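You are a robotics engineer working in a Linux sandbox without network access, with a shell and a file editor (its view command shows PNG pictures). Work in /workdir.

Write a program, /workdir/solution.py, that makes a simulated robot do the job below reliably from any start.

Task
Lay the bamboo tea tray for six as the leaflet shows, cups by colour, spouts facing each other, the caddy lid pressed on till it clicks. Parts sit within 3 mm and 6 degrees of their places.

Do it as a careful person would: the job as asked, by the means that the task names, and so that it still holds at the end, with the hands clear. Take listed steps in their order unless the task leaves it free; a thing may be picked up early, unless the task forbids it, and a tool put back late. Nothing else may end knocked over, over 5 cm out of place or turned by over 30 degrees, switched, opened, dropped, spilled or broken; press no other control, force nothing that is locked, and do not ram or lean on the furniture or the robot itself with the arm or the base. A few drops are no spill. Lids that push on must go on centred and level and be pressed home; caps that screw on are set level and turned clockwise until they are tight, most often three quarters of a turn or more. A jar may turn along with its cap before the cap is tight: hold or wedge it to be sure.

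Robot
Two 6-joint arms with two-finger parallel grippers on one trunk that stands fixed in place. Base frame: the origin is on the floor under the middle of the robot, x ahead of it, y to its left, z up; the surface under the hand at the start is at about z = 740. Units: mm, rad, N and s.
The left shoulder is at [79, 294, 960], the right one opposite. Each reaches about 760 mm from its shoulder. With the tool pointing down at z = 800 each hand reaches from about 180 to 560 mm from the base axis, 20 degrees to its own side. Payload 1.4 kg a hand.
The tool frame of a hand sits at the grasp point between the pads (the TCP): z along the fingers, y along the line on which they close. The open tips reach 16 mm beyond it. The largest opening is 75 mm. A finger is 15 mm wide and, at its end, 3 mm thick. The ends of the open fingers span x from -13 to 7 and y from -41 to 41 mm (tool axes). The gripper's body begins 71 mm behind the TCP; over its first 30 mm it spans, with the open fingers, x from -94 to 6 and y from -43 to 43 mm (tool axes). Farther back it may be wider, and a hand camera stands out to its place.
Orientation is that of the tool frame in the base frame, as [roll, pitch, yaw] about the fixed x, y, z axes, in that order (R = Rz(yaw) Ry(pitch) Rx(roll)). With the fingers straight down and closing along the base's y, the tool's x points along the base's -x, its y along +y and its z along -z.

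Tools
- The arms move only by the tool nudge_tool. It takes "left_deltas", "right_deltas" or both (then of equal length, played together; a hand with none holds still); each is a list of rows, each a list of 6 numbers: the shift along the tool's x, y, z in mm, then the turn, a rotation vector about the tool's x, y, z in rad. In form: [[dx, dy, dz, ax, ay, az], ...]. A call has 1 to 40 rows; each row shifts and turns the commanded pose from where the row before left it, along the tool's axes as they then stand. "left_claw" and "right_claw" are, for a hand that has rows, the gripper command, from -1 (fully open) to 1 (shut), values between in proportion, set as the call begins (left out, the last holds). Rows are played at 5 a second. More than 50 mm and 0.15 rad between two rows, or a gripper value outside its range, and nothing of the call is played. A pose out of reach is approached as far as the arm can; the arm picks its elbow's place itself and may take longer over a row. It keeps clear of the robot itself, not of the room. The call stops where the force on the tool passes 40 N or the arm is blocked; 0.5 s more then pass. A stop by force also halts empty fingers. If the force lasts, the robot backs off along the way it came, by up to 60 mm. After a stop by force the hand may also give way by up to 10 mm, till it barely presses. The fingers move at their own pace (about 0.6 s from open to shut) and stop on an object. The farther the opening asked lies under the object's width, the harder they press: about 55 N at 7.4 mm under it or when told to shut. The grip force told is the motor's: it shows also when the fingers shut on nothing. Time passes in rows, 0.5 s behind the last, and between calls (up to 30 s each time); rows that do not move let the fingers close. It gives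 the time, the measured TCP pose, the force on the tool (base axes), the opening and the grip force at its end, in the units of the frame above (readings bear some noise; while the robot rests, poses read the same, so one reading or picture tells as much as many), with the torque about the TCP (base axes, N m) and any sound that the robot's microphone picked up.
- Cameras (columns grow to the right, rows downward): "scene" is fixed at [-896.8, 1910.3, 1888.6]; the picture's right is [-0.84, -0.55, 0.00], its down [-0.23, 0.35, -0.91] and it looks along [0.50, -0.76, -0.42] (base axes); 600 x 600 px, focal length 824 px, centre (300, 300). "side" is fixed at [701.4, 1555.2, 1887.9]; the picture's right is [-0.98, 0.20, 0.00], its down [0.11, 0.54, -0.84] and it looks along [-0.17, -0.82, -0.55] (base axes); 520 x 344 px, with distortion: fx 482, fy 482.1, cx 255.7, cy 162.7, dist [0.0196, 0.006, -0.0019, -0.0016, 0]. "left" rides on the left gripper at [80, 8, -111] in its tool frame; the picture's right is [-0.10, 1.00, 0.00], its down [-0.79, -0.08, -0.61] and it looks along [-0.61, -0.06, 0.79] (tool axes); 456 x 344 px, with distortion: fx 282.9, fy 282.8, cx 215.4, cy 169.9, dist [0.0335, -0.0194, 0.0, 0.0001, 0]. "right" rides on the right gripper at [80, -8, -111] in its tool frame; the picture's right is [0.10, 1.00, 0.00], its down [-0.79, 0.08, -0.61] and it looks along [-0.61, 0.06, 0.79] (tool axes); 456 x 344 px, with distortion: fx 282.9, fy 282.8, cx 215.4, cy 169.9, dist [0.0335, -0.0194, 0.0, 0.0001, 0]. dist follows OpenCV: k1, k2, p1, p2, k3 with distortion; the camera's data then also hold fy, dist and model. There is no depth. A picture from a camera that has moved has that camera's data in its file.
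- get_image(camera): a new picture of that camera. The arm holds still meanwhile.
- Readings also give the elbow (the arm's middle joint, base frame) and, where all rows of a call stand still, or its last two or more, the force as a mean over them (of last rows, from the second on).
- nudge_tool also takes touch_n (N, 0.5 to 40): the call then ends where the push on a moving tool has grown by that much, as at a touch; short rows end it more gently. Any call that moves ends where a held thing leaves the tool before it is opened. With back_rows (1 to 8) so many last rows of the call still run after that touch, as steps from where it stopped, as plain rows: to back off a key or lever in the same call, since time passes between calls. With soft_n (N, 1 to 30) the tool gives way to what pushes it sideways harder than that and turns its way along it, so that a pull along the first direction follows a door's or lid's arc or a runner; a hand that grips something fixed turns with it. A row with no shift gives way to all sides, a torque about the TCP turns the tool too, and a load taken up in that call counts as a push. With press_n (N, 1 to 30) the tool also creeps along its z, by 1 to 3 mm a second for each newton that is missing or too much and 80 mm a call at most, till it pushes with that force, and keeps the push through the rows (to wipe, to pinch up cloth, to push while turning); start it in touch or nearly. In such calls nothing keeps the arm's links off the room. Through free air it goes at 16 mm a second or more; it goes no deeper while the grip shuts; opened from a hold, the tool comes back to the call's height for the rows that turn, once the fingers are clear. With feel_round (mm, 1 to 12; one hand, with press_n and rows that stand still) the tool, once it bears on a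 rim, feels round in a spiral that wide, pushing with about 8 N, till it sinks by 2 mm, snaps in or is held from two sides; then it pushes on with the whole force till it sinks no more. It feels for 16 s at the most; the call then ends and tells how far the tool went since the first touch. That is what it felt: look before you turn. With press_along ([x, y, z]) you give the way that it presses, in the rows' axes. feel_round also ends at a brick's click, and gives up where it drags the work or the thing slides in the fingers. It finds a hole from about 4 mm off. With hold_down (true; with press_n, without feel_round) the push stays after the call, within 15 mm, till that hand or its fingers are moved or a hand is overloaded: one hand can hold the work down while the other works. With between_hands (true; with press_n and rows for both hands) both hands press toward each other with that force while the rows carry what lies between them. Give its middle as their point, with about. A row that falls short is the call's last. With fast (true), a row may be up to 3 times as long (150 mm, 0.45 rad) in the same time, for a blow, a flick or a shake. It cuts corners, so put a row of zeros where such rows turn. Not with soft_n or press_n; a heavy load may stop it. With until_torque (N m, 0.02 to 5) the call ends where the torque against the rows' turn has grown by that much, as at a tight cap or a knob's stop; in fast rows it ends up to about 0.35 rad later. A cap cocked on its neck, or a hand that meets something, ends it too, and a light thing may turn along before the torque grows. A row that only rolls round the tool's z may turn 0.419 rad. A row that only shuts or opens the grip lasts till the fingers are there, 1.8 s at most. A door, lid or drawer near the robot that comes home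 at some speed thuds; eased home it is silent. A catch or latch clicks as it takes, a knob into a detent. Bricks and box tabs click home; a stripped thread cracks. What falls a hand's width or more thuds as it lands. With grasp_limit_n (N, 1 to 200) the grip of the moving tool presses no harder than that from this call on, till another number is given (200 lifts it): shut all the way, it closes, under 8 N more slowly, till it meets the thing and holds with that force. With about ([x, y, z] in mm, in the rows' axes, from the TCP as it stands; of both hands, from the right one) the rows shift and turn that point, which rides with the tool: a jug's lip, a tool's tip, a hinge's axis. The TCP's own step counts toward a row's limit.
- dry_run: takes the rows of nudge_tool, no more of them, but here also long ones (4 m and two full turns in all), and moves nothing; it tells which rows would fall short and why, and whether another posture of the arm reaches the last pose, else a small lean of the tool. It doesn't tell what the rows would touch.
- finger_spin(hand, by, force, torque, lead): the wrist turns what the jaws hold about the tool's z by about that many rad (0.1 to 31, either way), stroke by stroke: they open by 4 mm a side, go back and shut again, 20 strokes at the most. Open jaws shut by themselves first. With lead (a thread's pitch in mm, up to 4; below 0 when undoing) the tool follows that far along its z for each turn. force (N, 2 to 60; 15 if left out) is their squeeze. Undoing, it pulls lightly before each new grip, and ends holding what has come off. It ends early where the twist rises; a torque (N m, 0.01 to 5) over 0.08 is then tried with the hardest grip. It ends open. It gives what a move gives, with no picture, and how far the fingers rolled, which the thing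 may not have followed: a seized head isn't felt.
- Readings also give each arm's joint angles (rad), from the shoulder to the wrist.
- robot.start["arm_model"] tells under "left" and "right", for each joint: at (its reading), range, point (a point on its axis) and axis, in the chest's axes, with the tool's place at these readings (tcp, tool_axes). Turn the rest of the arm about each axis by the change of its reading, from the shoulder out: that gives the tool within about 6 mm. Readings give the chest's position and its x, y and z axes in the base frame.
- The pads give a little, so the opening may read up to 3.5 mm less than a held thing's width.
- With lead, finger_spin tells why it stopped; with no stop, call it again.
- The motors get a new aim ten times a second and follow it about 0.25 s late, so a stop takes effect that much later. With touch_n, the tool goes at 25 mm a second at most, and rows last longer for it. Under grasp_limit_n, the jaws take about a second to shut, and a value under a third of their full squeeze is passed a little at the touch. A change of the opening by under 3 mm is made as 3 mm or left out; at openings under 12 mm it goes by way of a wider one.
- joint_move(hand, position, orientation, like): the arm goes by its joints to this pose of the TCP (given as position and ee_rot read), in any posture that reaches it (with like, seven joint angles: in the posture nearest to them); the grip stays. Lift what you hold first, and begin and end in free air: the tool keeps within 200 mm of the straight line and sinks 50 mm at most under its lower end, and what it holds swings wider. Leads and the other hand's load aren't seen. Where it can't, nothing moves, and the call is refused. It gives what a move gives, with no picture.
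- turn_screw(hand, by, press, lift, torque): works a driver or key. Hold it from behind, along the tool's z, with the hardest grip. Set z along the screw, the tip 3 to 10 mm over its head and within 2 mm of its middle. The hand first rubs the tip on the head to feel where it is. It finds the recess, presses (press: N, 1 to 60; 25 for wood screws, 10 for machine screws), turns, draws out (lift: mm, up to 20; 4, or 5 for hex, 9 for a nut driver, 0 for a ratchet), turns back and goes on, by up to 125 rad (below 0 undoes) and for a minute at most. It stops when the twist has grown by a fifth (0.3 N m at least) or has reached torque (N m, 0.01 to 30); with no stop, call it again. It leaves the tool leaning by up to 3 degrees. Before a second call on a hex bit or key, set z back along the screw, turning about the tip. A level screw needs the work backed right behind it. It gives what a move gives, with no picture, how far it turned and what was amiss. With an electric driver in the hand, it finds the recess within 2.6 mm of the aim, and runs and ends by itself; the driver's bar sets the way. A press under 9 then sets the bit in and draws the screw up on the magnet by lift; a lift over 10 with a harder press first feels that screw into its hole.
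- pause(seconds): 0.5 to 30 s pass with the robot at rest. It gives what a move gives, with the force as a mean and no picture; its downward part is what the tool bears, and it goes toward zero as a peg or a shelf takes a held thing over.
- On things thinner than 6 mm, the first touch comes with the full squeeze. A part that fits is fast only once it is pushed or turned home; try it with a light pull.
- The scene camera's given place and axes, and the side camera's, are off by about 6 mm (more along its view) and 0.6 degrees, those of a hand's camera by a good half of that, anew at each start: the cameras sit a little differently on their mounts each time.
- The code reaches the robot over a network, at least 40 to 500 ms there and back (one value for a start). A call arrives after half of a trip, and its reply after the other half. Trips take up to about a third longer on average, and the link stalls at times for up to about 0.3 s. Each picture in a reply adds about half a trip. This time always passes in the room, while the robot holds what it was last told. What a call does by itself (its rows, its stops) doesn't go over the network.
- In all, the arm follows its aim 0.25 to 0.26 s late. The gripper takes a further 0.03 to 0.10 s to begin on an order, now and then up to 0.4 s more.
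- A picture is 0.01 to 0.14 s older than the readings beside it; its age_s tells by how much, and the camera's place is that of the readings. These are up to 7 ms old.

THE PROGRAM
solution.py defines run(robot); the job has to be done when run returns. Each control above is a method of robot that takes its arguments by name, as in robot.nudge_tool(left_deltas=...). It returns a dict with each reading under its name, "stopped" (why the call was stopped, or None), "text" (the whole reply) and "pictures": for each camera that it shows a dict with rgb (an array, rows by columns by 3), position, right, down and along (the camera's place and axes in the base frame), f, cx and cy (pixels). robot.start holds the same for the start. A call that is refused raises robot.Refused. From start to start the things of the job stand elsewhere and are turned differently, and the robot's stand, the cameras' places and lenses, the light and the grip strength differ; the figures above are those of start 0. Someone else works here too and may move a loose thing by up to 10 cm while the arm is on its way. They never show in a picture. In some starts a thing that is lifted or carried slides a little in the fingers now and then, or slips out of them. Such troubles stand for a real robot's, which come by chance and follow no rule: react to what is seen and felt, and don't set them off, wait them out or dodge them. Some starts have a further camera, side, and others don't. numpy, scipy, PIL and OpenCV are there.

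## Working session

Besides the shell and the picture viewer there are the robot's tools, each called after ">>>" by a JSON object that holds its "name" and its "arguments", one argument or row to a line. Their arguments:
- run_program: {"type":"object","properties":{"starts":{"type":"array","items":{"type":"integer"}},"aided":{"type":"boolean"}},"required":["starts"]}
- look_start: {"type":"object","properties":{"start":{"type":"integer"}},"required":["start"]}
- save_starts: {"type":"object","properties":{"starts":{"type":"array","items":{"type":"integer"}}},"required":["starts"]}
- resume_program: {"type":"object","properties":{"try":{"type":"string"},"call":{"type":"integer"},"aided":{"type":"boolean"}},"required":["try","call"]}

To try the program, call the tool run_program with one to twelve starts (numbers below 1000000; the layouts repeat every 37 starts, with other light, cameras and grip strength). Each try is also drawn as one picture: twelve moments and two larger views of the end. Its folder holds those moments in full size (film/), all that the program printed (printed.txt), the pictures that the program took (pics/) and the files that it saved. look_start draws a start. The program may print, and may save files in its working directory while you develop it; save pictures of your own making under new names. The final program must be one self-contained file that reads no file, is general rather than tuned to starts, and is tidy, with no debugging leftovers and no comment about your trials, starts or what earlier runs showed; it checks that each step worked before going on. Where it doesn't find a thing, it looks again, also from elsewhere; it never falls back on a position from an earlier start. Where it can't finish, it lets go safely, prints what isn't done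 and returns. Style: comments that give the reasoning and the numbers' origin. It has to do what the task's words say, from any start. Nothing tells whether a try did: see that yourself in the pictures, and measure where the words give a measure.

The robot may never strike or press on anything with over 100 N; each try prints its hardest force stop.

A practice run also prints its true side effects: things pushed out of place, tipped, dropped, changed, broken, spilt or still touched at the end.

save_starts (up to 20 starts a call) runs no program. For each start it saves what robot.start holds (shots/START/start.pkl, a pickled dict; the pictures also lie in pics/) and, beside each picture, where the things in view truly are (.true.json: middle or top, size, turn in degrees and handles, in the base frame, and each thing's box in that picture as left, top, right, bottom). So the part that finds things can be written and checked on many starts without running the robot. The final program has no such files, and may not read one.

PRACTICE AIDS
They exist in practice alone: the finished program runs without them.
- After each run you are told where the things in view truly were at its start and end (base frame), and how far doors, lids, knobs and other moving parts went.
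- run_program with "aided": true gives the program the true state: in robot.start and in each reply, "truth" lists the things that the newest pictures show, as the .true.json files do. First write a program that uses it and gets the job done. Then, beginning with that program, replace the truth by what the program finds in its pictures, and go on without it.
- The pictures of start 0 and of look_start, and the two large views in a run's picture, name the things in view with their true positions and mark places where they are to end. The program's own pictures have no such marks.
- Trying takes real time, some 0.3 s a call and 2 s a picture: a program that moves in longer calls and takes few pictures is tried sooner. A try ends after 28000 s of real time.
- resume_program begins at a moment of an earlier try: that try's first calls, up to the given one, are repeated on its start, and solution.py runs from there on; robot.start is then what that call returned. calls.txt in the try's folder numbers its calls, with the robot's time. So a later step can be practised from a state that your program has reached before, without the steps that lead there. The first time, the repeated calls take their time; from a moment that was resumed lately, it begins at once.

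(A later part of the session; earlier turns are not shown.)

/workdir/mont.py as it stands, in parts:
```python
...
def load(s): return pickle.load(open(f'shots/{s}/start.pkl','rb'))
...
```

View /workdir/v/m_left.png

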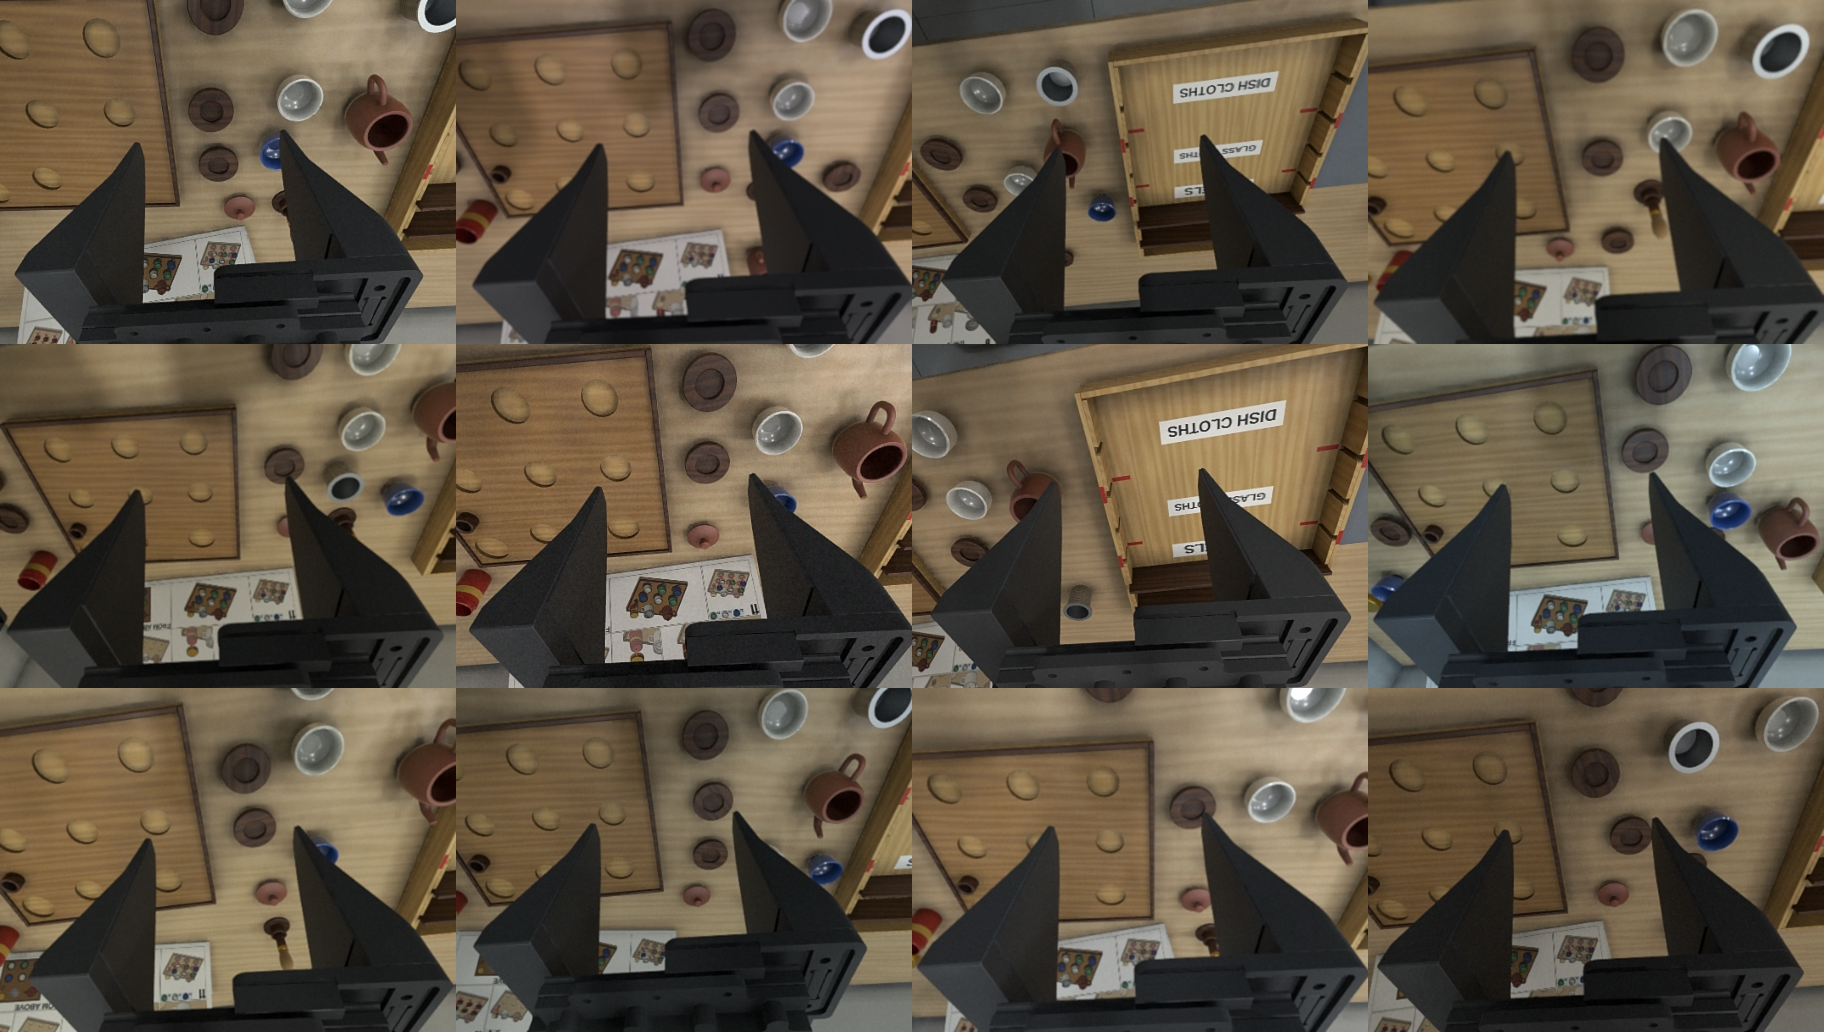

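View /workdir/v/m_right.png

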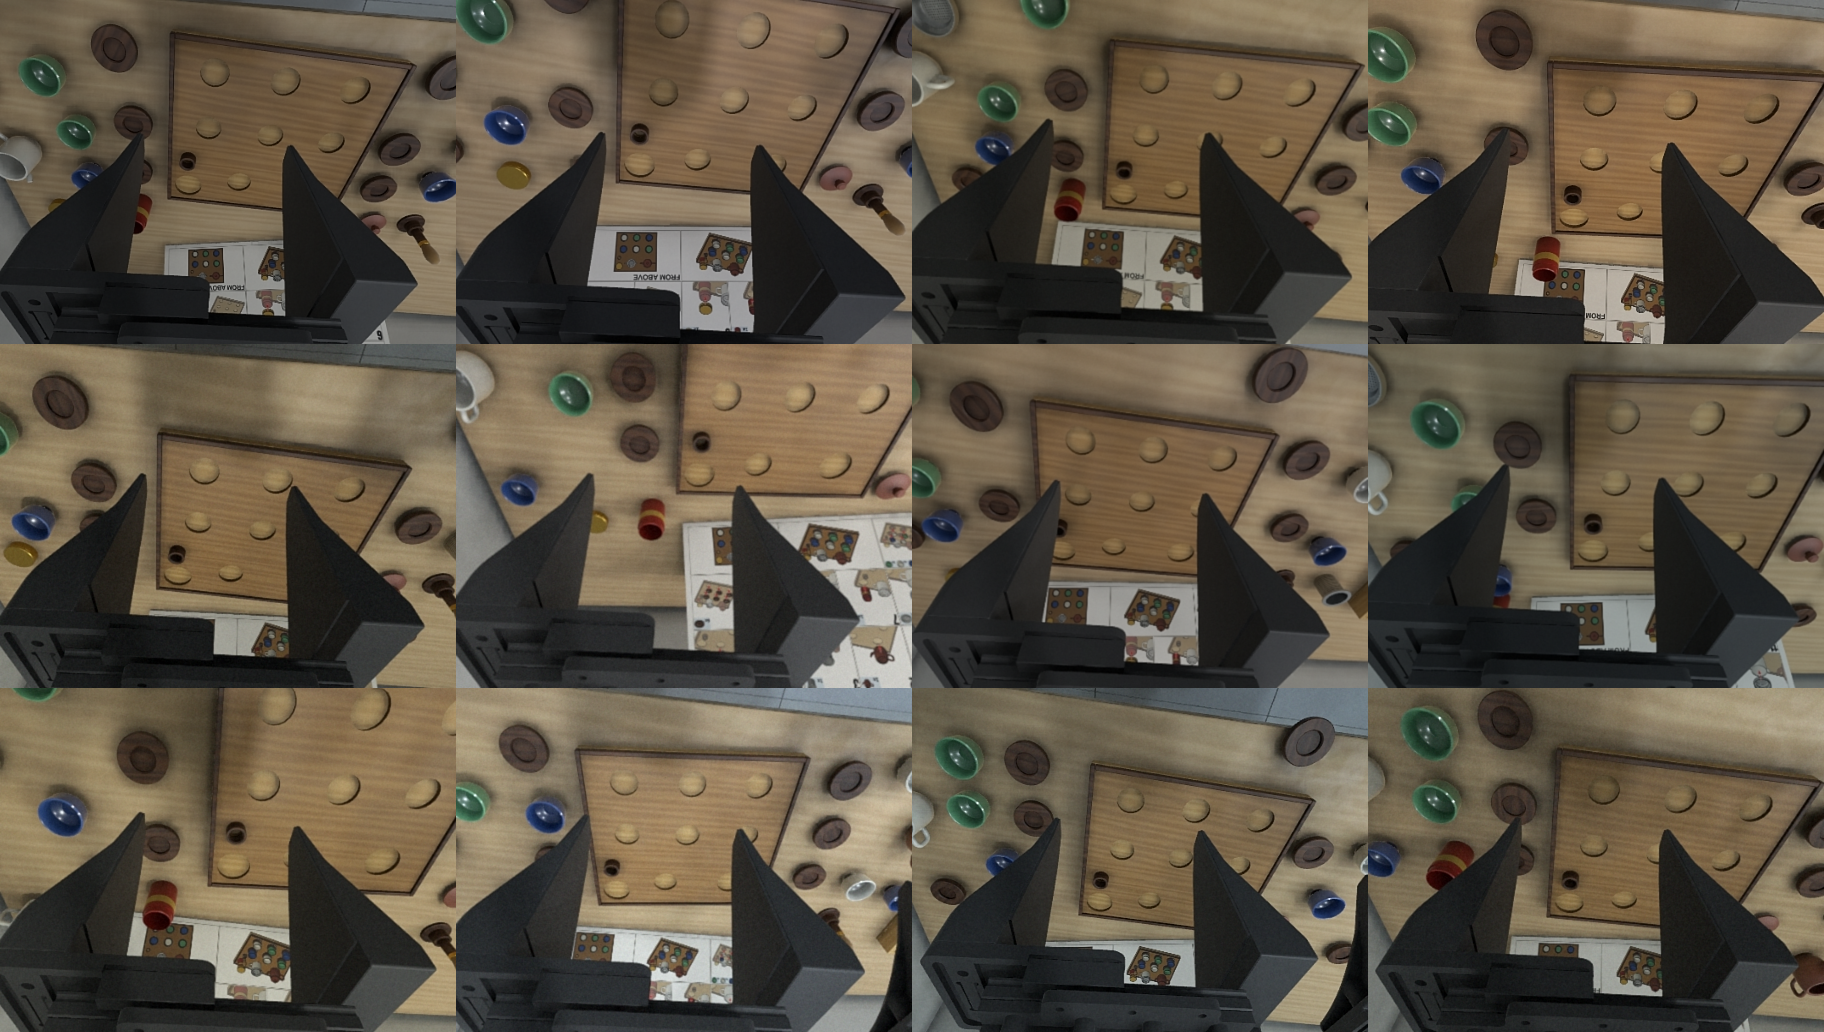

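View /workdir/v/m_scene.png

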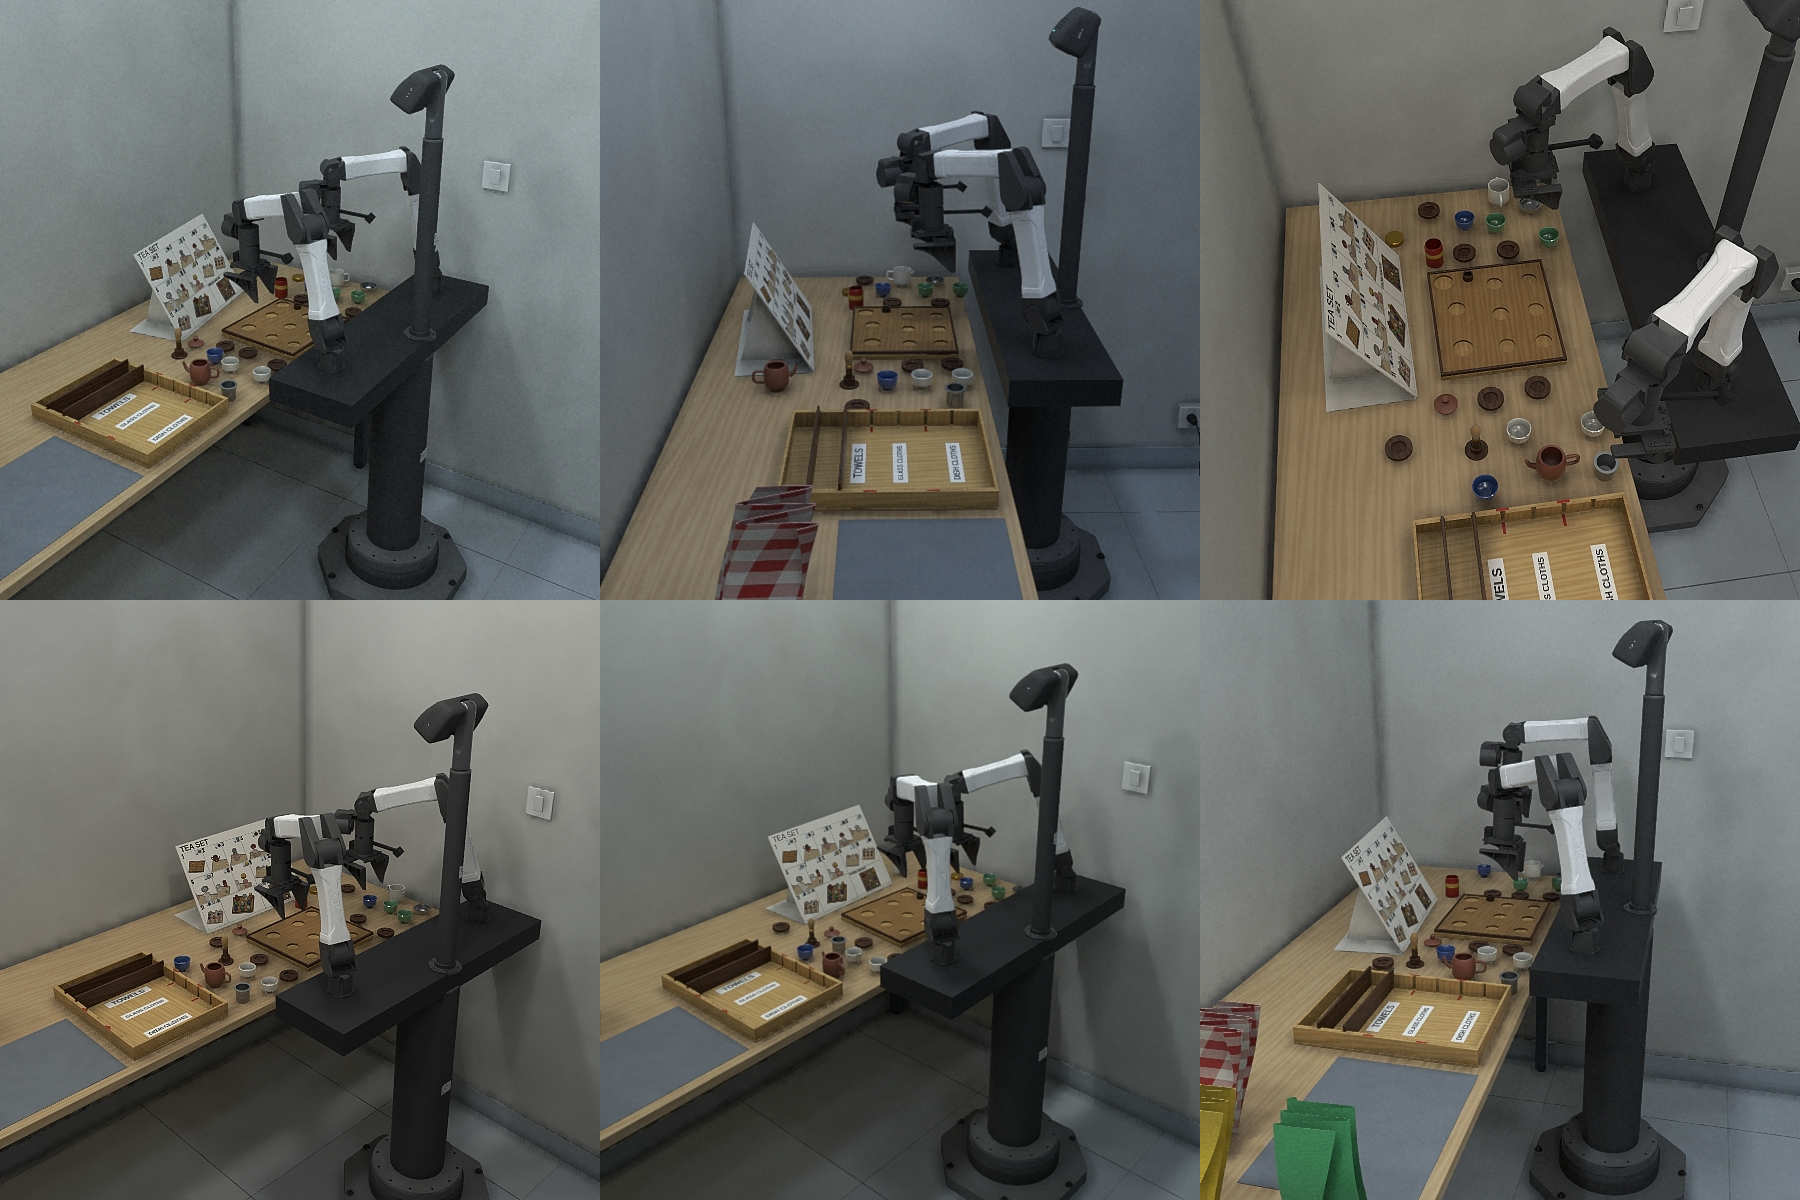

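```bash
cd /workdir; cat > tr.py <<'E'
import json,glob,sys
for s in sys.argv[1:]:
    seen={}
    for f in glob.glob(f'shots/{s}/pics/*.true.json'):
        for t in json.load(open(f))['things']:
            seen[(t['name'],tuple(t['centre']))]=t
    print('start',s)
    for k in sorted(seen):
        t=seen[k]; print('  ',{a:b for a,b in t.items() if a!='box'})
E
python3 tr.py 2 5 6 10
```

```text
start 2
   {'name': 'bamboo tea tray', 'centre': [452.0, -16.0, 759.0], 'size': [300.0, 276.0, 38.0], 'yaw': -89.0, 'tilt': 0, 'foot_top_z': [740.0, 778.0]}
   {'name': 'blue tea cup', 'centre': [484.0, -326.0, 758.0], 'size': [50.0, 50.0, 36.0], 'yaw': -90.0, 'tilt': 0, 'foot_top_z': [740.0, 776.0]}
   {'name': 'blue tea cup', 'centre': [529.0, 415.0, 758.0], 'size': [50.0, 50.0, 36.0], 'yaw': -50.0, 'tilt': 0, 'foot_top_z': [740.0, 776.0]}
   {'name': 'clay teapot', 'centre': [392.0, 383.0, 771.0], 'size': [113.0, 60.0, 62.0], 'yaw': 0.0, 'tilt': 0, 'foot_top_z': [740.0, 802.0]}
   {'name': 'cup stand', 'centre': [387.0, 189.0, 748.0], 'size': [56.0, 56.0, 17.0], 'yaw': -106.0, 'tilt': 0, 'foot_top_z': [740.0, 757.0]}
   {'name': 'cup stand', 'centre': [389.0, -222.0, 748.0], 'size': [56.0, 56.0, 17.0], 'yaw': -65.0, 'tilt': 0, 'foot_top_z': [740.0, 757.0]}
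   {'name': 'cup stand', 'centre': [490.0, 203.0, 748.0], 'size': [56.0, 56.0, 17.0], 'yaw': -80.0, 'tilt': 0, 'foot_top_z': [740.0, 757.0]}
   {'name': 'cup stand', 'centre': [497.0, -226.0, 748.0], 'size': [56.0, 56.0, 17.0], 'yaw': -100.0, 'tilt': 0, 'foot_top_z': [740.0, 757.0]}
   {'name': 'cup stand', 'centre': [569.0, -388.0, 748.0], 'size': [56.0, 56.0, 17.0], 'yaw': 152.0, 'tilt': 0, 'foot_top_z': [740.0, 757.0]}
   {'name': 'cup stand', 'centre': [689.0, 294.0, 748.0], 'size': [56.0, 56.0, 17.0], 'yaw': 114.0, 'tilt': 0, 'foot_top_z': [740.0, 757.0]}
   {'name': 'green tea cup', 'centre': [286.0, -237.0, 758.0], 'size': [50.0, 50.0, 36.0], 'yaw': -59.0, 'tilt': 0, 'foot_top_z': [740.0, 776.0]}
   {'name': 'green tea cup', 'centre': [408.0, -306.0, 758.0], 'size': [50.0, 50.0, 36.0], 'yaw': -157.0, 'tilt': 0, 'foot_top_z': [740.0, 776.0]}
   {'name': 'tea infuser', 'centre': [290.0, 402.0, 762.0], 'size': [49.0, 49.0, 44.0], 'yaw': -35.0, 'tilt': 0, 'foot_top_z': [740.0, 784.0]}
   {'name': 'teapot lid', 'centre': [585.0, 200.0, 755.0], 'size': [50.0, 50.0, 31.0], 'yaw': 10.0, 'tilt': 0, 'foot_top_z': [740.0, 771.0]}
   {'name': 'white tea cup', 'centre': [293.0, 303.0, 758.0], 'size': [50.0, 50.0, 36.0], 'yaw': -117.0, 'tilt': 0, 'foot_top_z': [740.0, 776.0]}
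   {'name': 'white tea cup', 'centre': [445.0, 297.0, 758.0], 'size': [50.0, 50.0, 36.0], 'yaw': 36.0, 'tilt': 0, 'foot_top_z': [740.0, 776.0]}
start 5
   {'name': 'bamboo tea tray', 'centre': [375.0, -105.0, 759.0], 'size': [300.0, 276.0, 38.0], 'yaw': -90.0, 'tilt': 0, 'foot_top_z': [740.0, 778.0]}
   {'name': 'blue tea cup', 'centre': [433.0, 190.0, 758.0], 'size': [50.0, 50.0, 36.0], 'yaw': -83.0, 'tilt': 0, 'foot_top_z': [740.0, 776.0]}
   {'name': 'blue tea cup', 'centre': [510.0, -498.0, 758.0], 'size': [50.0, 50.0, 36.0], 'yaw': 90.0, 'tilt': 0, 'foot_top_z': [740.0, 776.0]}
   {'name': 'clay teapot', 'centre': [357.0, 280.0, 771.0], 'size': [113.0, 60.0, 62.0], 'yaw': 3.0, 'tilt': 0, 'foot_top_z': [740.0, 802.0]}
   {'name': 'cup stand', 'centre': [249.0, -328.0, 748.0], 'size': [56.0, 56.0, 17.0], 'yaw': -4.0, 'tilt': 0, 'foot_top_z': [740.0, 757.0]}
   {'name': 'cup stand', 'centre': [275.0, 101.0, 748.0], 'size': [56.0, 56.0, 17.0], 'yaw': -80.0, 'tilt': 0, 'foot_top_z': [740.0, 757.0]}
   {'name': 'cup stand', 'centre': [345.0, -313.0, 748.0], 'size': [56.0, 56.0, 17.0], 'yaw': -90.0, 'tilt': 0, 'foot_top_z': [740.0, 757.0]}
   {'name': 'cup stand', 'centre': [369.0, 99.0, 748.0], 'size': [56.0, 56.0, 17.0], 'yaw': -94.0, 'tilt': 0, 'foot_top_z': [740.0, 757.0]}
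   {'name': 'cup stand', 'centre': [433.0, -310.0, 748.0], 'size': [56.0, 56.0, 17.0], 'yaw': -101.0, 'tilt': 0, 'foot_top_z': [740.0, 757.0]}
   {'name': 'cup stand', 'centre': [580.0, 260.0, 748.0], 'size': [56.0, 56.0, 17.0], 'yaw': 3.0, 'tilt': 0, 'foot_top_z': [740.0, 757.0]}
   {'name': 'green tea cup', 'centre': [241.0, -419.0, 758.0], 'size': [50.0, 50.0, 36.0], 'yaw': -58.0, 'tilt': 0, 'foot_top_z': [740.0, 776.0]}
   {'name': 'green tea cup', 'centre': [360.0, -388.0, 758.0], 'size': [50.0, 50.0, 36.0], 'yaw': 177.0, 'tilt': 0, 'foot_top_z': [740.0, 776.0]}
   {'name': 'tea infuser', 'centre': [234.0, 324.0, 762.0], 'size': [49.0, 49.0, 44.0], 'yaw': -94.0, 'tilt': 0, 'foot_top_z': [740.0, 784.0]}
   {'name': 'teapot lid', 'centre': [500.0, 95.0, 755.0], 'size': [50.0, 50.0, 31.0], 'yaw': -82.0, 'tilt': 0, 'foot_top_z': [740.0, 771.0]}
   {'name': 'white tea cup', 'centre': [229.0, 190.0, 758.0], 'size': [50.0, 50.0, 36.0], 'yaw': -85.0, 'tilt': 0, 'foot_top_z': [740.0, 776.0]}
   {'name': 'white tea cup', 'centre': [327.0, 174.0, 758.0], 'size': [50.0, 50.0, 36.0], 'yaw': -91.0, 'tilt': 0, 'foot_top_z': [740.0, 776.0]}
start 6
   {'name': 'bamboo tea tray', 'centre': [459.0, -114.0, 759.0], 'size': [300.0, 276.0, 38.0], 'yaw': -91.0, 'tilt': 0, 'foot_top_z': [740.0, 778.0]}
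   {'name': 'blue tea cup', 'centre': [510.0, 208.0, 758.0], 'size': [50.0, 50.0, 36.0], 'yaw': -89.0, 'tilt': 0, 'foot_top_z': [740.0, 776.0]}
   {'name': 'blue tea cup', 'centre': [517.0, -402.0, 758.0], 'size': [50.0, 50.0, 36.0], 'yaw': 103.0, 'tilt': 0, 'foot_top_z': [740.0, 776.0]}
   {'name': 'clay teapot', 'centre': [384.0, 283.0, 771.0], 'size': [113.0, 60.0, 62.0], 'yaw': 11.0, 'tilt': 0, 'foot_top_z': [740.0, 802.0]}
   {'name': 'cup stand', 'centre': [263.0, 13.0, 748.0], 'size': [56.0, 56.0, 17.0], 'yaw': -177.0, 'tilt': 0, 'foot_top_z': [740.0, 757.0]}
   {'name': 'cup stand', 'centre': [337.0, -325.0, 748.0], 'size': [56.0, 56.0, 17.0], 'yaw': 37.0, 'tilt': 0, 'foot_top_z': [740.0, 757.0]}
   {'name': 'cup stand', 'centre': [359.0, 97.0, 748.0], 'size': [56.0, 56.0, 17.0], 'yaw': -82.0, 'tilt': 0, 'foot_top_z': [740.0, 757.0]}
   {'name': 'cup stand', 'centre': [477.0, 133.0, 748.0], 'size': [56.0, 56.0, 17.0], 'yaw': -100.0, 'tilt': 0, 'foot_top_z': [740.0, 757.0]}
   {'name': 'cup stand', 'centre': [482.0, -322.0, 748.0], 'size': [56.0, 56.0, 17.0], 'yaw': -95.0, 'tilt': 0, 'foot_top_z': [740.0, 757.0]}
   {'name': 'cup stand', 'centre': [556.0, -478.0, 748.0], 'size': [56.0, 56.0, 17.0], 'yaw': 2.0, 'tilt': 0, 'foot_top_z': [740.0, 757.0]}
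   {'name': 'green tea cup', 'centre': [321.0, -405.0, 758.0], 'size': [50.0, 50.0, 36.0], 'yaw': -90.0, 'tilt': 0, 'foot_top_z': [740.0, 776.0]}
   {'name': 'green tea cup', 'centre': [434.0, -413.0, 758.0], 'size': [50.0, 50.0, 36.0], 'yaw': -18.0, 'tilt': 0, 'foot_top_z': [740.0, 776.0]}
   {'name': 'tea infuser', 'centre': [608.0, 276.0, 762.0], 'size': [49.0, 49.0, 44.0], 'yaw': 81.0, 'tilt': 0, 'foot_top_z': [740.0, 784.0]}
   {'name': 'teapot lid', 'centre': [569.0, 86.0, 755.0], 'size': [50.0, 50.0, 31.0], 'yaw': 90.0, 'tilt': 0, 'foot_top_z': [740.0, 771.0]}
   {'name': 'white tea cup', 'centre': [287.0, 192.0, 758.0], 'size': [50.0, 50.0, 36.0], 'yaw': 173.0, 'tilt': 0, 'foot_top_z': [740.0, 776.0]}
   {'name': 'white tea cup', 'centre': [377.0, 192.0, 758.0], 'size': [50.0, 50.0, 36.0], 'yaw': -21.0, 'tilt': 0, 'foot_top_z': [740.0, 776.0]}
start 10
   {'name': 'bamboo tea tray', 'centre': [445.0, 7.0, 759.0], 'size': [300.0, 276.0, 38.0], 'yaw': -92.0, 'tilt': 0, 'foot_top_z': [740.0, 778.0]}
   {'name': 'blue tea cup', 'centre': [476.0, -265.0, 758.0], 'size': [50.0, 50.0, 36.0], 'yaw': 105.0, 'tilt': 0, 'foot_top_z': [740.0, 776.0]}
   {'name': 'blue tea cup', 'centre': [486.0, 267.0, 758.0], 'size': [50.0, 50.0, 36.0], 'yaw': 81.0, 'tilt': 0, 'foot_top_z': [740.0, 776.0]}
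   {'name': 'clay teapot', 'centre': [416.0, 387.0, 771.0], 'size': [113.0, 60.0, 62.0], 'yaw': 4.0, 'tilt': 0, 'foot_top_z': [740.0, 802.0]}
   {'name': 'cup stand', 'centre': [246.0, 122.0, 748.0], 'size': [56.0, 56.0, 17.0], 'yaw': -171.0, 'tilt': 0, 'foot_top_z': [740.0, 757.0]}
   {'name': 'cup stand', 'centre': [316.0, -221.0, 748.0], 'size': [56.0, 56.0, 17.0], 'yaw': 84.0, 'tilt': 0, 'foot_top_z': [740.0, 757.0]}
   {'name': 'cup stand', 'centre': [397.0, -219.0, 748.0], 'size': [56.0, 56.0, 17.0], 'yaw': -85.0, 'tilt': 0, 'foot_top_z': [740.0, 757.0]}
   {'name': 'cup stand', 'centre': [398.0, 206.0, 748.0], 'size': [56.0, 56.0, 17.0], 'yaw': -86.0, 'tilt': 0, 'foot_top_z': [740.0, 757.0]}
   {'name': 'cup stand', 'centre': [565.0, -379.0, 748.0], 'size': [56.0, 56.0, 17.0], 'yaw': 139.0, 'tilt': 0, 'foot_top_z': [740.0, 757.0]}
   {'name': 'cup stand', 'centre': [623.0, 384.0, 748.0], 'size': [56.0, 56.0, 17.0], 'yaw': 35.0, 'tilt': 0, 'foot_top_z': [740.0, 757.0]}
   {'name': 'green tea cup', 'centre': [314.0, -298.0, 758.0], 'size': [50.0, 50.0, 36.0], 'yaw': -95.0, 'tilt': 0, 'foot_top_z': [740.0, 776.0]}
   {'name': 'green tea cup', 'centre': [385.0, -301.0, 758.0], 'size': [50.0, 50.0, 36.0], 'yaw': -90.0, 'tilt': 0, 'foot_top_z': [740.0, 776.0]}
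   {'name': 'tea infuser', 'centre': [292.0, 404.0, 762.0], 'size': [49.0, 49.0, 44.0], 'yaw': -97.0, 'tilt': 0, 'foot_top_z': [740.0, 784.0]}
   {'name': 'teapot lid', 'centre': [565.0, 222.0, 755.0], 'size': [50.0, 50.0, 31.0], 'yaw': -114.0, 'tilt': 0, 'foot_top_z': [740.0, 771.0]}
   {'name': 'white tea cup', 'centre': [280.0, 306.0, 758.0], 'size': [50.0, 50.0, 36.0], 'yaw': -124.0, 'tilt': 0, 'foot_top_z': [740.0, 776.0]}
   {'name': 'white tea cup', 'centre': [387.0, 290.0, 758.0], 'size': [50.0, 50.0, 36.0], 'yaw': -124.0, 'tilt': 0, 'foot_top_z': [740.0, 776.0]}
```

>>> {"name": "save_starts", "arguments": {
  "starts": [12,13,14,15,16,17,18,19,20,21,22,23]
}}

```text
shots/12: start.pkl, pics/000_scene.true.json, pics/000_right.true.json, pics/000_left.true.json, pics/000_side.true.json
shots/13: start.pkl, pics/000_scene.true.json, pics/000_right.true.json, pics/000_left.true.json, pics/000_side.true.json
shots/14: start.pkl, pics/000_scene.true.json, pics/000_right.true.json, pics/000_left.true.json, pics/000_side.true.json
shots/15: start.pkl, pics/000_scene.true.json, pics/000_right.true.json, pics/000_left.true.json, pics/000_side.true.json
shots/16: start.pkl, pics/000_scene.true.json, pics/000_right.true.json, pics/000_left.true.json, pics/000_side.true.json
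shots/17: start.pkl, pics/000_scene.true.json, pics/000_right.true.json, pics/000_left.true.json, pics/000_side.true.json
shots/18: start.pkl, pics/000_scene.true.json, pics/000_right.true.json, pics/000_left.true.json, pics/000_side.true.json
shots/19: start.pkl, pics/000_scene.true.json, pics/000_right.true.json, pics/000_left.true.json, pics/000_side.true.json
shots/20: start.pkl, pics/000_scene.true.json, pics/000_right.true.json, pics/000_left.true.json, pics/000_side.true.json
shots/21: start.pkl, pics/000_scene.true.json, pics/000_right.true.json, pics/000_left.true.json, pics/000_side.true.json
shots/22: start.pkl, pics/000_scene.true.json, pics/000_right.true.json, pics/000_left.true.json, pics/000_side.true.json
shots/23: start.pkl, pics/000_scene.true.json, pics/000_right.true.json, pics/000_left.true.json, pics/000_side.true.json
```

```bash
cd /workdir; cat > lf.py <<'E'
import pickle,numpy as np,cv2
d=pickle.load(open('shots/0/start.pkl','rb'))
def ray(p,u,v):
    x=(u-p['cx'])/p['f'];y=(v-p['cy'])/p['f']
    r=p['along']+x*p['right']+y*p['down'];return p['position'],r/np.linalg.norm(r)
def tri(rs):
    A=0;b=0
    for o,r in rs:
        M=np.eye(3)-np.outer(r,r);A=A+M;b=b+M@o
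    return np.linalg.solve(A,b)
P=d['pictures']
print(tri([ray(P['scene'],133,252),ray(P['side'],130,170)]))
o,r=ray(P['right'],165,245); print(o+r*(742-o[2])/r[2])
o,r=ray(P['left'],246,227); print(o+r*(742-o[2])/r[2])
cv2.imwrite('v/a.png',cv2.resize(P['side']['rgb'][100:290,90:330,::-1],None,fx=4,fy=4,interpolation=cv2.INTER_CUBIC))
E
python3 lf.py
cat > solution.py <<'E'
import numpy as np, cv2, pickle
from scipy.spatial.transform import Rotation as Rot
def R_of(rpy): return Rot.from_euler('xyz',rpy).as_matrix()
DOWN=np.diag([-1.,1,-1])
def run(robot):
    st=dict(robot.start)
    def move(h,p,R,**kw):
        p0=np.array(st[h+'_position']);R0=R_of(st[h+'_ee_rot'])
        rv=Rot.from_matrix(R0.T@R).as_rotvec()
        n=int(max(np.linalg.norm(p-p0)/45,np.linalg.norm(rv)/0.14))+1
        rows=[];Rc=R0
        for i in range(n):
            rows.append([*(Rc.T@((p-p0)/n)),*(rv/n)]);Rc=Rc@Rot.from_rotvec(rv/n).as_matrix()
        r=robot.nudge_tool(**{h+'_deltas':[list(map(float,x)) for x in rows]},**kw)
        st.update(r)
        print('target',p,'->',r[h+'_position'],r[h+'_ee_rot'],r['stopped'],list(r.get('pictures',{})))
        return r
    r=move('right',np.array([300,-300,1000.]),DOWN)
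    print(r['text'])
    print(r.keys())
    out=[]
    R=Rot.from_euler('y',-0.7).as_matrix()@DOWN
    for z in (1060,980,900):
        for y in (150,50,-50):
            x=520+(z-900)*0.45
            move('left',np.array([x,y,z],float),R)
            r=robot.get_image(camera='left')
            out.append(r['pictures']['left'])
    print(r['text'])
    pickle.dump(out,open('leaf.pkl','wb'))
E
```

```text
[849.93924563 177.7582728  962.6751227 ]
[ 689.96341245 -149.43462305  742.        ]
[651.79048902 221.69872621 742.        ]
```

View /workdir/v/a.png

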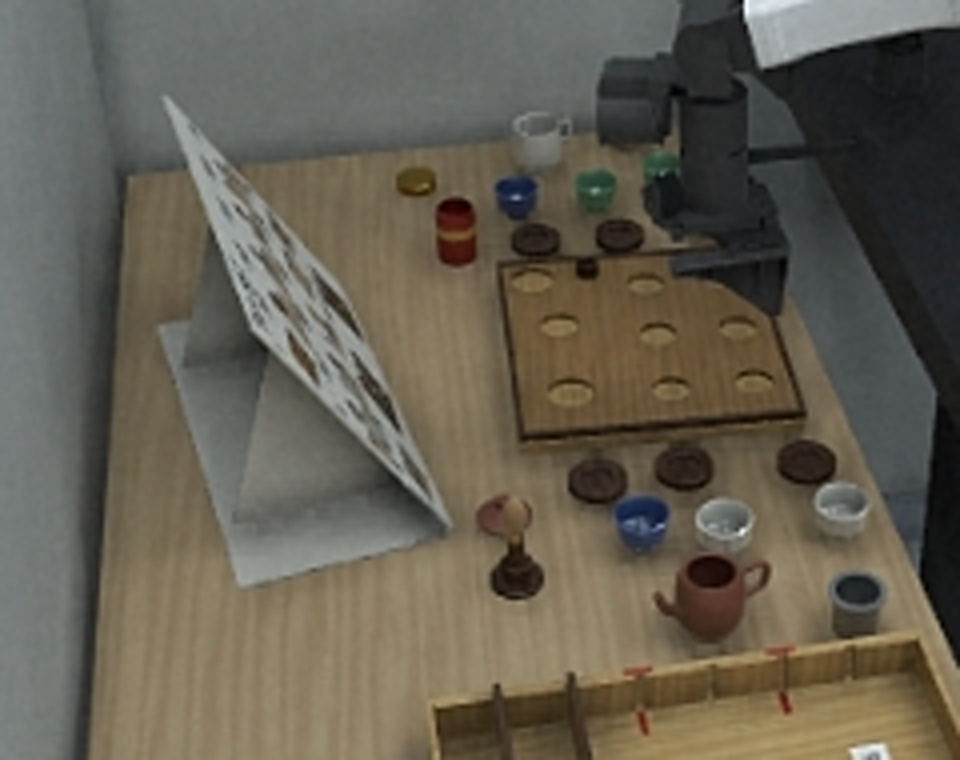

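```bash
cd /workdir; python3 - <<'E'
s=open('solution.py').read()
a=s.index("    out=[]")
s=s[:a]+'''    out=[]
    R=Rot.from_euler('y',-0.45).as_matrix()@DOWN
    for h,ys in (('left',(150,40)),('right',(-40,-120))):
      for z in (1030,940,860):
        for y in ys:
            x=z-85-150-(z-860)*0.4
            move(h,np.array([x,y,z],float),R)
            r=robot.get_image(camera=h)
            out.append(r['pictures'][h])
      move(h,np.array([400,300 if h=='left' else -300,1000],float),DOWN)
    print(r['text'])
    pickle.dump(out,open('leaf.pkl','wb'))
'''
open('solution.py','w').write(s)
E
```

```text
(no output)
```

>>> {"name": "run_program", "arguments": {
  "starts": [0]
}}

```text
start 0: the program ran to its end; ended at 24 s after 27 calls; force stops 0; side effects: none; picture: runs/004_start0/film.png
truly, at the start (base frame, mm): bamboo tea tray middle [410.0, -7.0, 759.0], turned -93.0 degrees; cup stand middle [296.0, 208.0, 748.0], turned 172.0 degrees; green tea cup middle [410.0, -292.0, 758.0], turned 169.0 degrees; cup stand middle [292.0, -222.0, 748.0], turned -31.0 degrees; white tea cup middle [395.0, 297.0, 758.0], turned -95.0 degrees; cup stand middle [409.0, 195.0, 748.0], turned -91.0 degrees; blue tea cup middle [500.0, -293.0, 758.0], turned -90.0 degrees; cup stand middle [397.0, -211.0, 748.0], turned -91.0 degrees; blue tea cup middle [465.0, 278.0, 758.0], turned -85.0 degrees; cup stand middle [491.0, 198.0, 748.0], turned -86.0 degrees; green tea cup middle [328.0, -315.0, 758.0], turned 147.0 degrees; cup stand middle [490.0, -218.0, 748.0], turned -94.0 degrees; white tea cup middle [287.0, 294.0, 758.0], turned -109.0 degrees; clay teapot middle [425.0, 388.0, 771.0], turned 16.0 degrees; tea infuser middle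 [308.0, 416.0, 762.0], turned -95.0 degrees; teapot lid middle [581.0, 226.0, 755.0], turned -87.0 degrees
truly, at the end (base frame, mm): bamboo tea tray middle [410.0, -7.0, 759.0], turned -93.0 degrees; cup stand middle [296.0, 208.0, 748.0], turned 172.0 degrees; green tea cup middle [410.0, -292.0, 758.0], turned 169.0 degrees; cup stand middle [292.0, -222.0, 748.0], turned -31.0 degrees; white tea cup middle [395.0, 297.0, 758.0], turned -95.0 degrees; cup stand middle [409.0, 195.0, 748.0], turned -91.0 degrees; blue tea cup middle [500.0, -293.0, 758.0], turned -90.0 degrees; cup stand middle [397.0, -211.0, 748.0], turned -91.0 degrees; blue tea cup middle [465.0, 278.0, 758.0], turned -85.0 degrees; cup stand middle [491.0, 198.0, 748.0], turned -86.0 degrees; green tea cup middle [328.0, -315.0, 758.0], turned 147.0 degrees; cup stand middle [490.0, -218.0, 748.0], turned -94.0 degrees; white tea cup middle [287.0, 294.0, 758.0], turned -109.0 degrees; clay teapot middle [425.0, 388.0, 771.0], turned 16.0 degrees; tea infuser middle [308.0, 416.0, 762.0], turned -95.0 degrees; teapot lid middle [581.0, 226.0, 755.0], turned -87.0 degrees
target [ 300. -300. 1000.] -> [297.8, -301.6, 998.8] [-3.133, 0.0, 3.14] None []
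time_s: 1.7
left_position: [342.7, 197.5, 961.8]
left_ee_rot: [3.136, 0.007, 3.138]
left_wrist_force: [0.7, -0.6, -0.1]
left_wrist_torque: [0.0, 0.0, -0.02]
left_width: 74.9
left_finger_force: 0.0
left_joint angles: [0.307, 0.267, 0.0, 1.593, 1.276, 1.578, 0.304]
left_elbow: [145.0, 273.1, 1215.0]
right_position: [297.8, -301.6, 998.8]
right_ee_rot: [-3.133, 0.0, 3.14]
right_wrist_force: [-1.6, -0.1, -1.1]
right_wrist_torque: [-0.01, -0.01, -0.02]
right_width: 74.9
right_finger_force: 0.0
right_joint angles: [0.0, 0.038, 0.0, 1.71, 1.393, 1.58, 0.0]
right_elbow: [90.0, -300.1, 1223.9]
right joints allow a turn about the tool's z of: [2.094, -2.094]
chest position: [0.0, -0.0, 960.1]
chest axes: [[1.0, 0.0, 0.0], [0.0, 1.0, 0.0], [0.0, 0.0, 1.0]]
dict_keys(['stopped', 'text', 'time_s', 'left_position', 'left_ee_rot', 'left_wrist_force', 'left_wrist_torque', 'left_width', 'left_finger_force', 'left_joint angles', 'left_elbow', 'right_position', 'right_ee_rot', 'right_wrist_force', 'right_wrist_torque', 'right_width', 'right_finger_force', 'right_joint angles', 'right_elbow', "right joints allow a turn about the tool's z of", 'chest position', 'chest axes', 'pictures'])
target [ 727.  150. 1030.] -> [495.0, 174.2, 989.3] [-3.131, 0.206, -3.138] None []
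target [ 727.   40. 1030.] -> [503.3, 171.2, 987.5] [-3.124, 0.225, -3.137] None []
target [673. 150. 940.] -> [525.9, 168.3, 984.1] [-3.119, 0.286, 3.141] None []
target [673.  40. 940.] -> [533.9, 164.3, 978.0] [-3.116, 0.3, 3.142] None []
target [625. 150. 860.] -> [608.0, 155.1, 860.0] [3.129, 0.403, -3.14] None []
target [625.  40. 860.] -> [607.2, 146.1, 858.4] [3.126, 0.403, 3.134] None []
target [ 400.  300. 1000.] -> [402.4, 297.6, 994.8] [3.121, 0.002, -3.135] None []
target [ 727.  -40. 1030.] -> [468.5, -196.7, 1015.0] [3.128, 0.19, -3.136] None []
target [ 727. -120. 1030.] -> [476.2, -194.9, 1015.3] [3.126, 0.204, 3.141] None []
target [673. -40. 940.] -> [491.1, -182.0, 1007.1] [3.128, 0.227, -3.136] None []
target [ 673. -120.  940.] -> [508.9, -176.7, 999.1] [3.128, 0.255, -3.141] None []
target [625. -40. 860.] -> [545.2, -133.4, 953.8] [3.131, 0.325, -3.14] None []
target [ 625. -120.  860.] -> [581.6, -126.0, 904.9] [3.133, 0.387, 3.135] None []
target [ 400. -300. 1000.] -> [403.7, -298.4, 994.7] [-3.123, -0.007, -3.142] None []
taken
```

```bash
cd /workdir; ls runs/004_start0 runs/004_start0/*/ | head -60; cat runs/004_start0/calls.txt | head -8; python3 -c "
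import pickle,cv2,numpy as np
o=pickle.load(open('runs/004_start0/leaf.pkl','rb'))
ims=[cv2.resize(cv2.rotate(o[i]['rgb'],cv2.ROTATE_180),None,fx=2,fy=2,interpolation=cv2.INTER_CUBIC) for i in (3,4,9,11)]
cv2.imwrite('v/a.png',np.vstack([np.hstack(ims[:2]),np.hstack(ims[2:])])[:,:,::-1])
"
```

```text
runs/004_start0:
calls.txt
film
film.png
leaf.pkl
pics
printed.txt
solution.py

runs/004_start0/film/:
00_0s.png
01_0s.png
02_6s.png
03_6s.png
04_13s.png
05_13s.png
06_18s.png
07_18s.png
08_24s.png
09_24s.png
10_24s.png
11_24s.png

runs/004_start0/pics/:
000_left.json
000_left.png
000_right.json
000_right.png
000_scene.json
000_scene.png
000_side.json
000_side.png
003_left.json
003_left.png
005_left.json
005_left.png
008_left.json
008_left.png
010_left.json
010_left.png
012_left.json
012_left.png
014_left.json
014_left.png
018_right.json
018_right.png
020_right.json
020_right.png
022_right.json
022_right.png
025_right.json
025_right.png
027_right.json
027_right.png
029_right.json
029_right.png
1 1.7 s nudge_tool
2 3.2 s nudge_tool
3 3.4 s get_image
4 4.5 s nudge_tool
5 4.8 s get_image
6 5.8 s nudge_tool
7 6.0 s get_image
8 7.0 s nudge_tool
```

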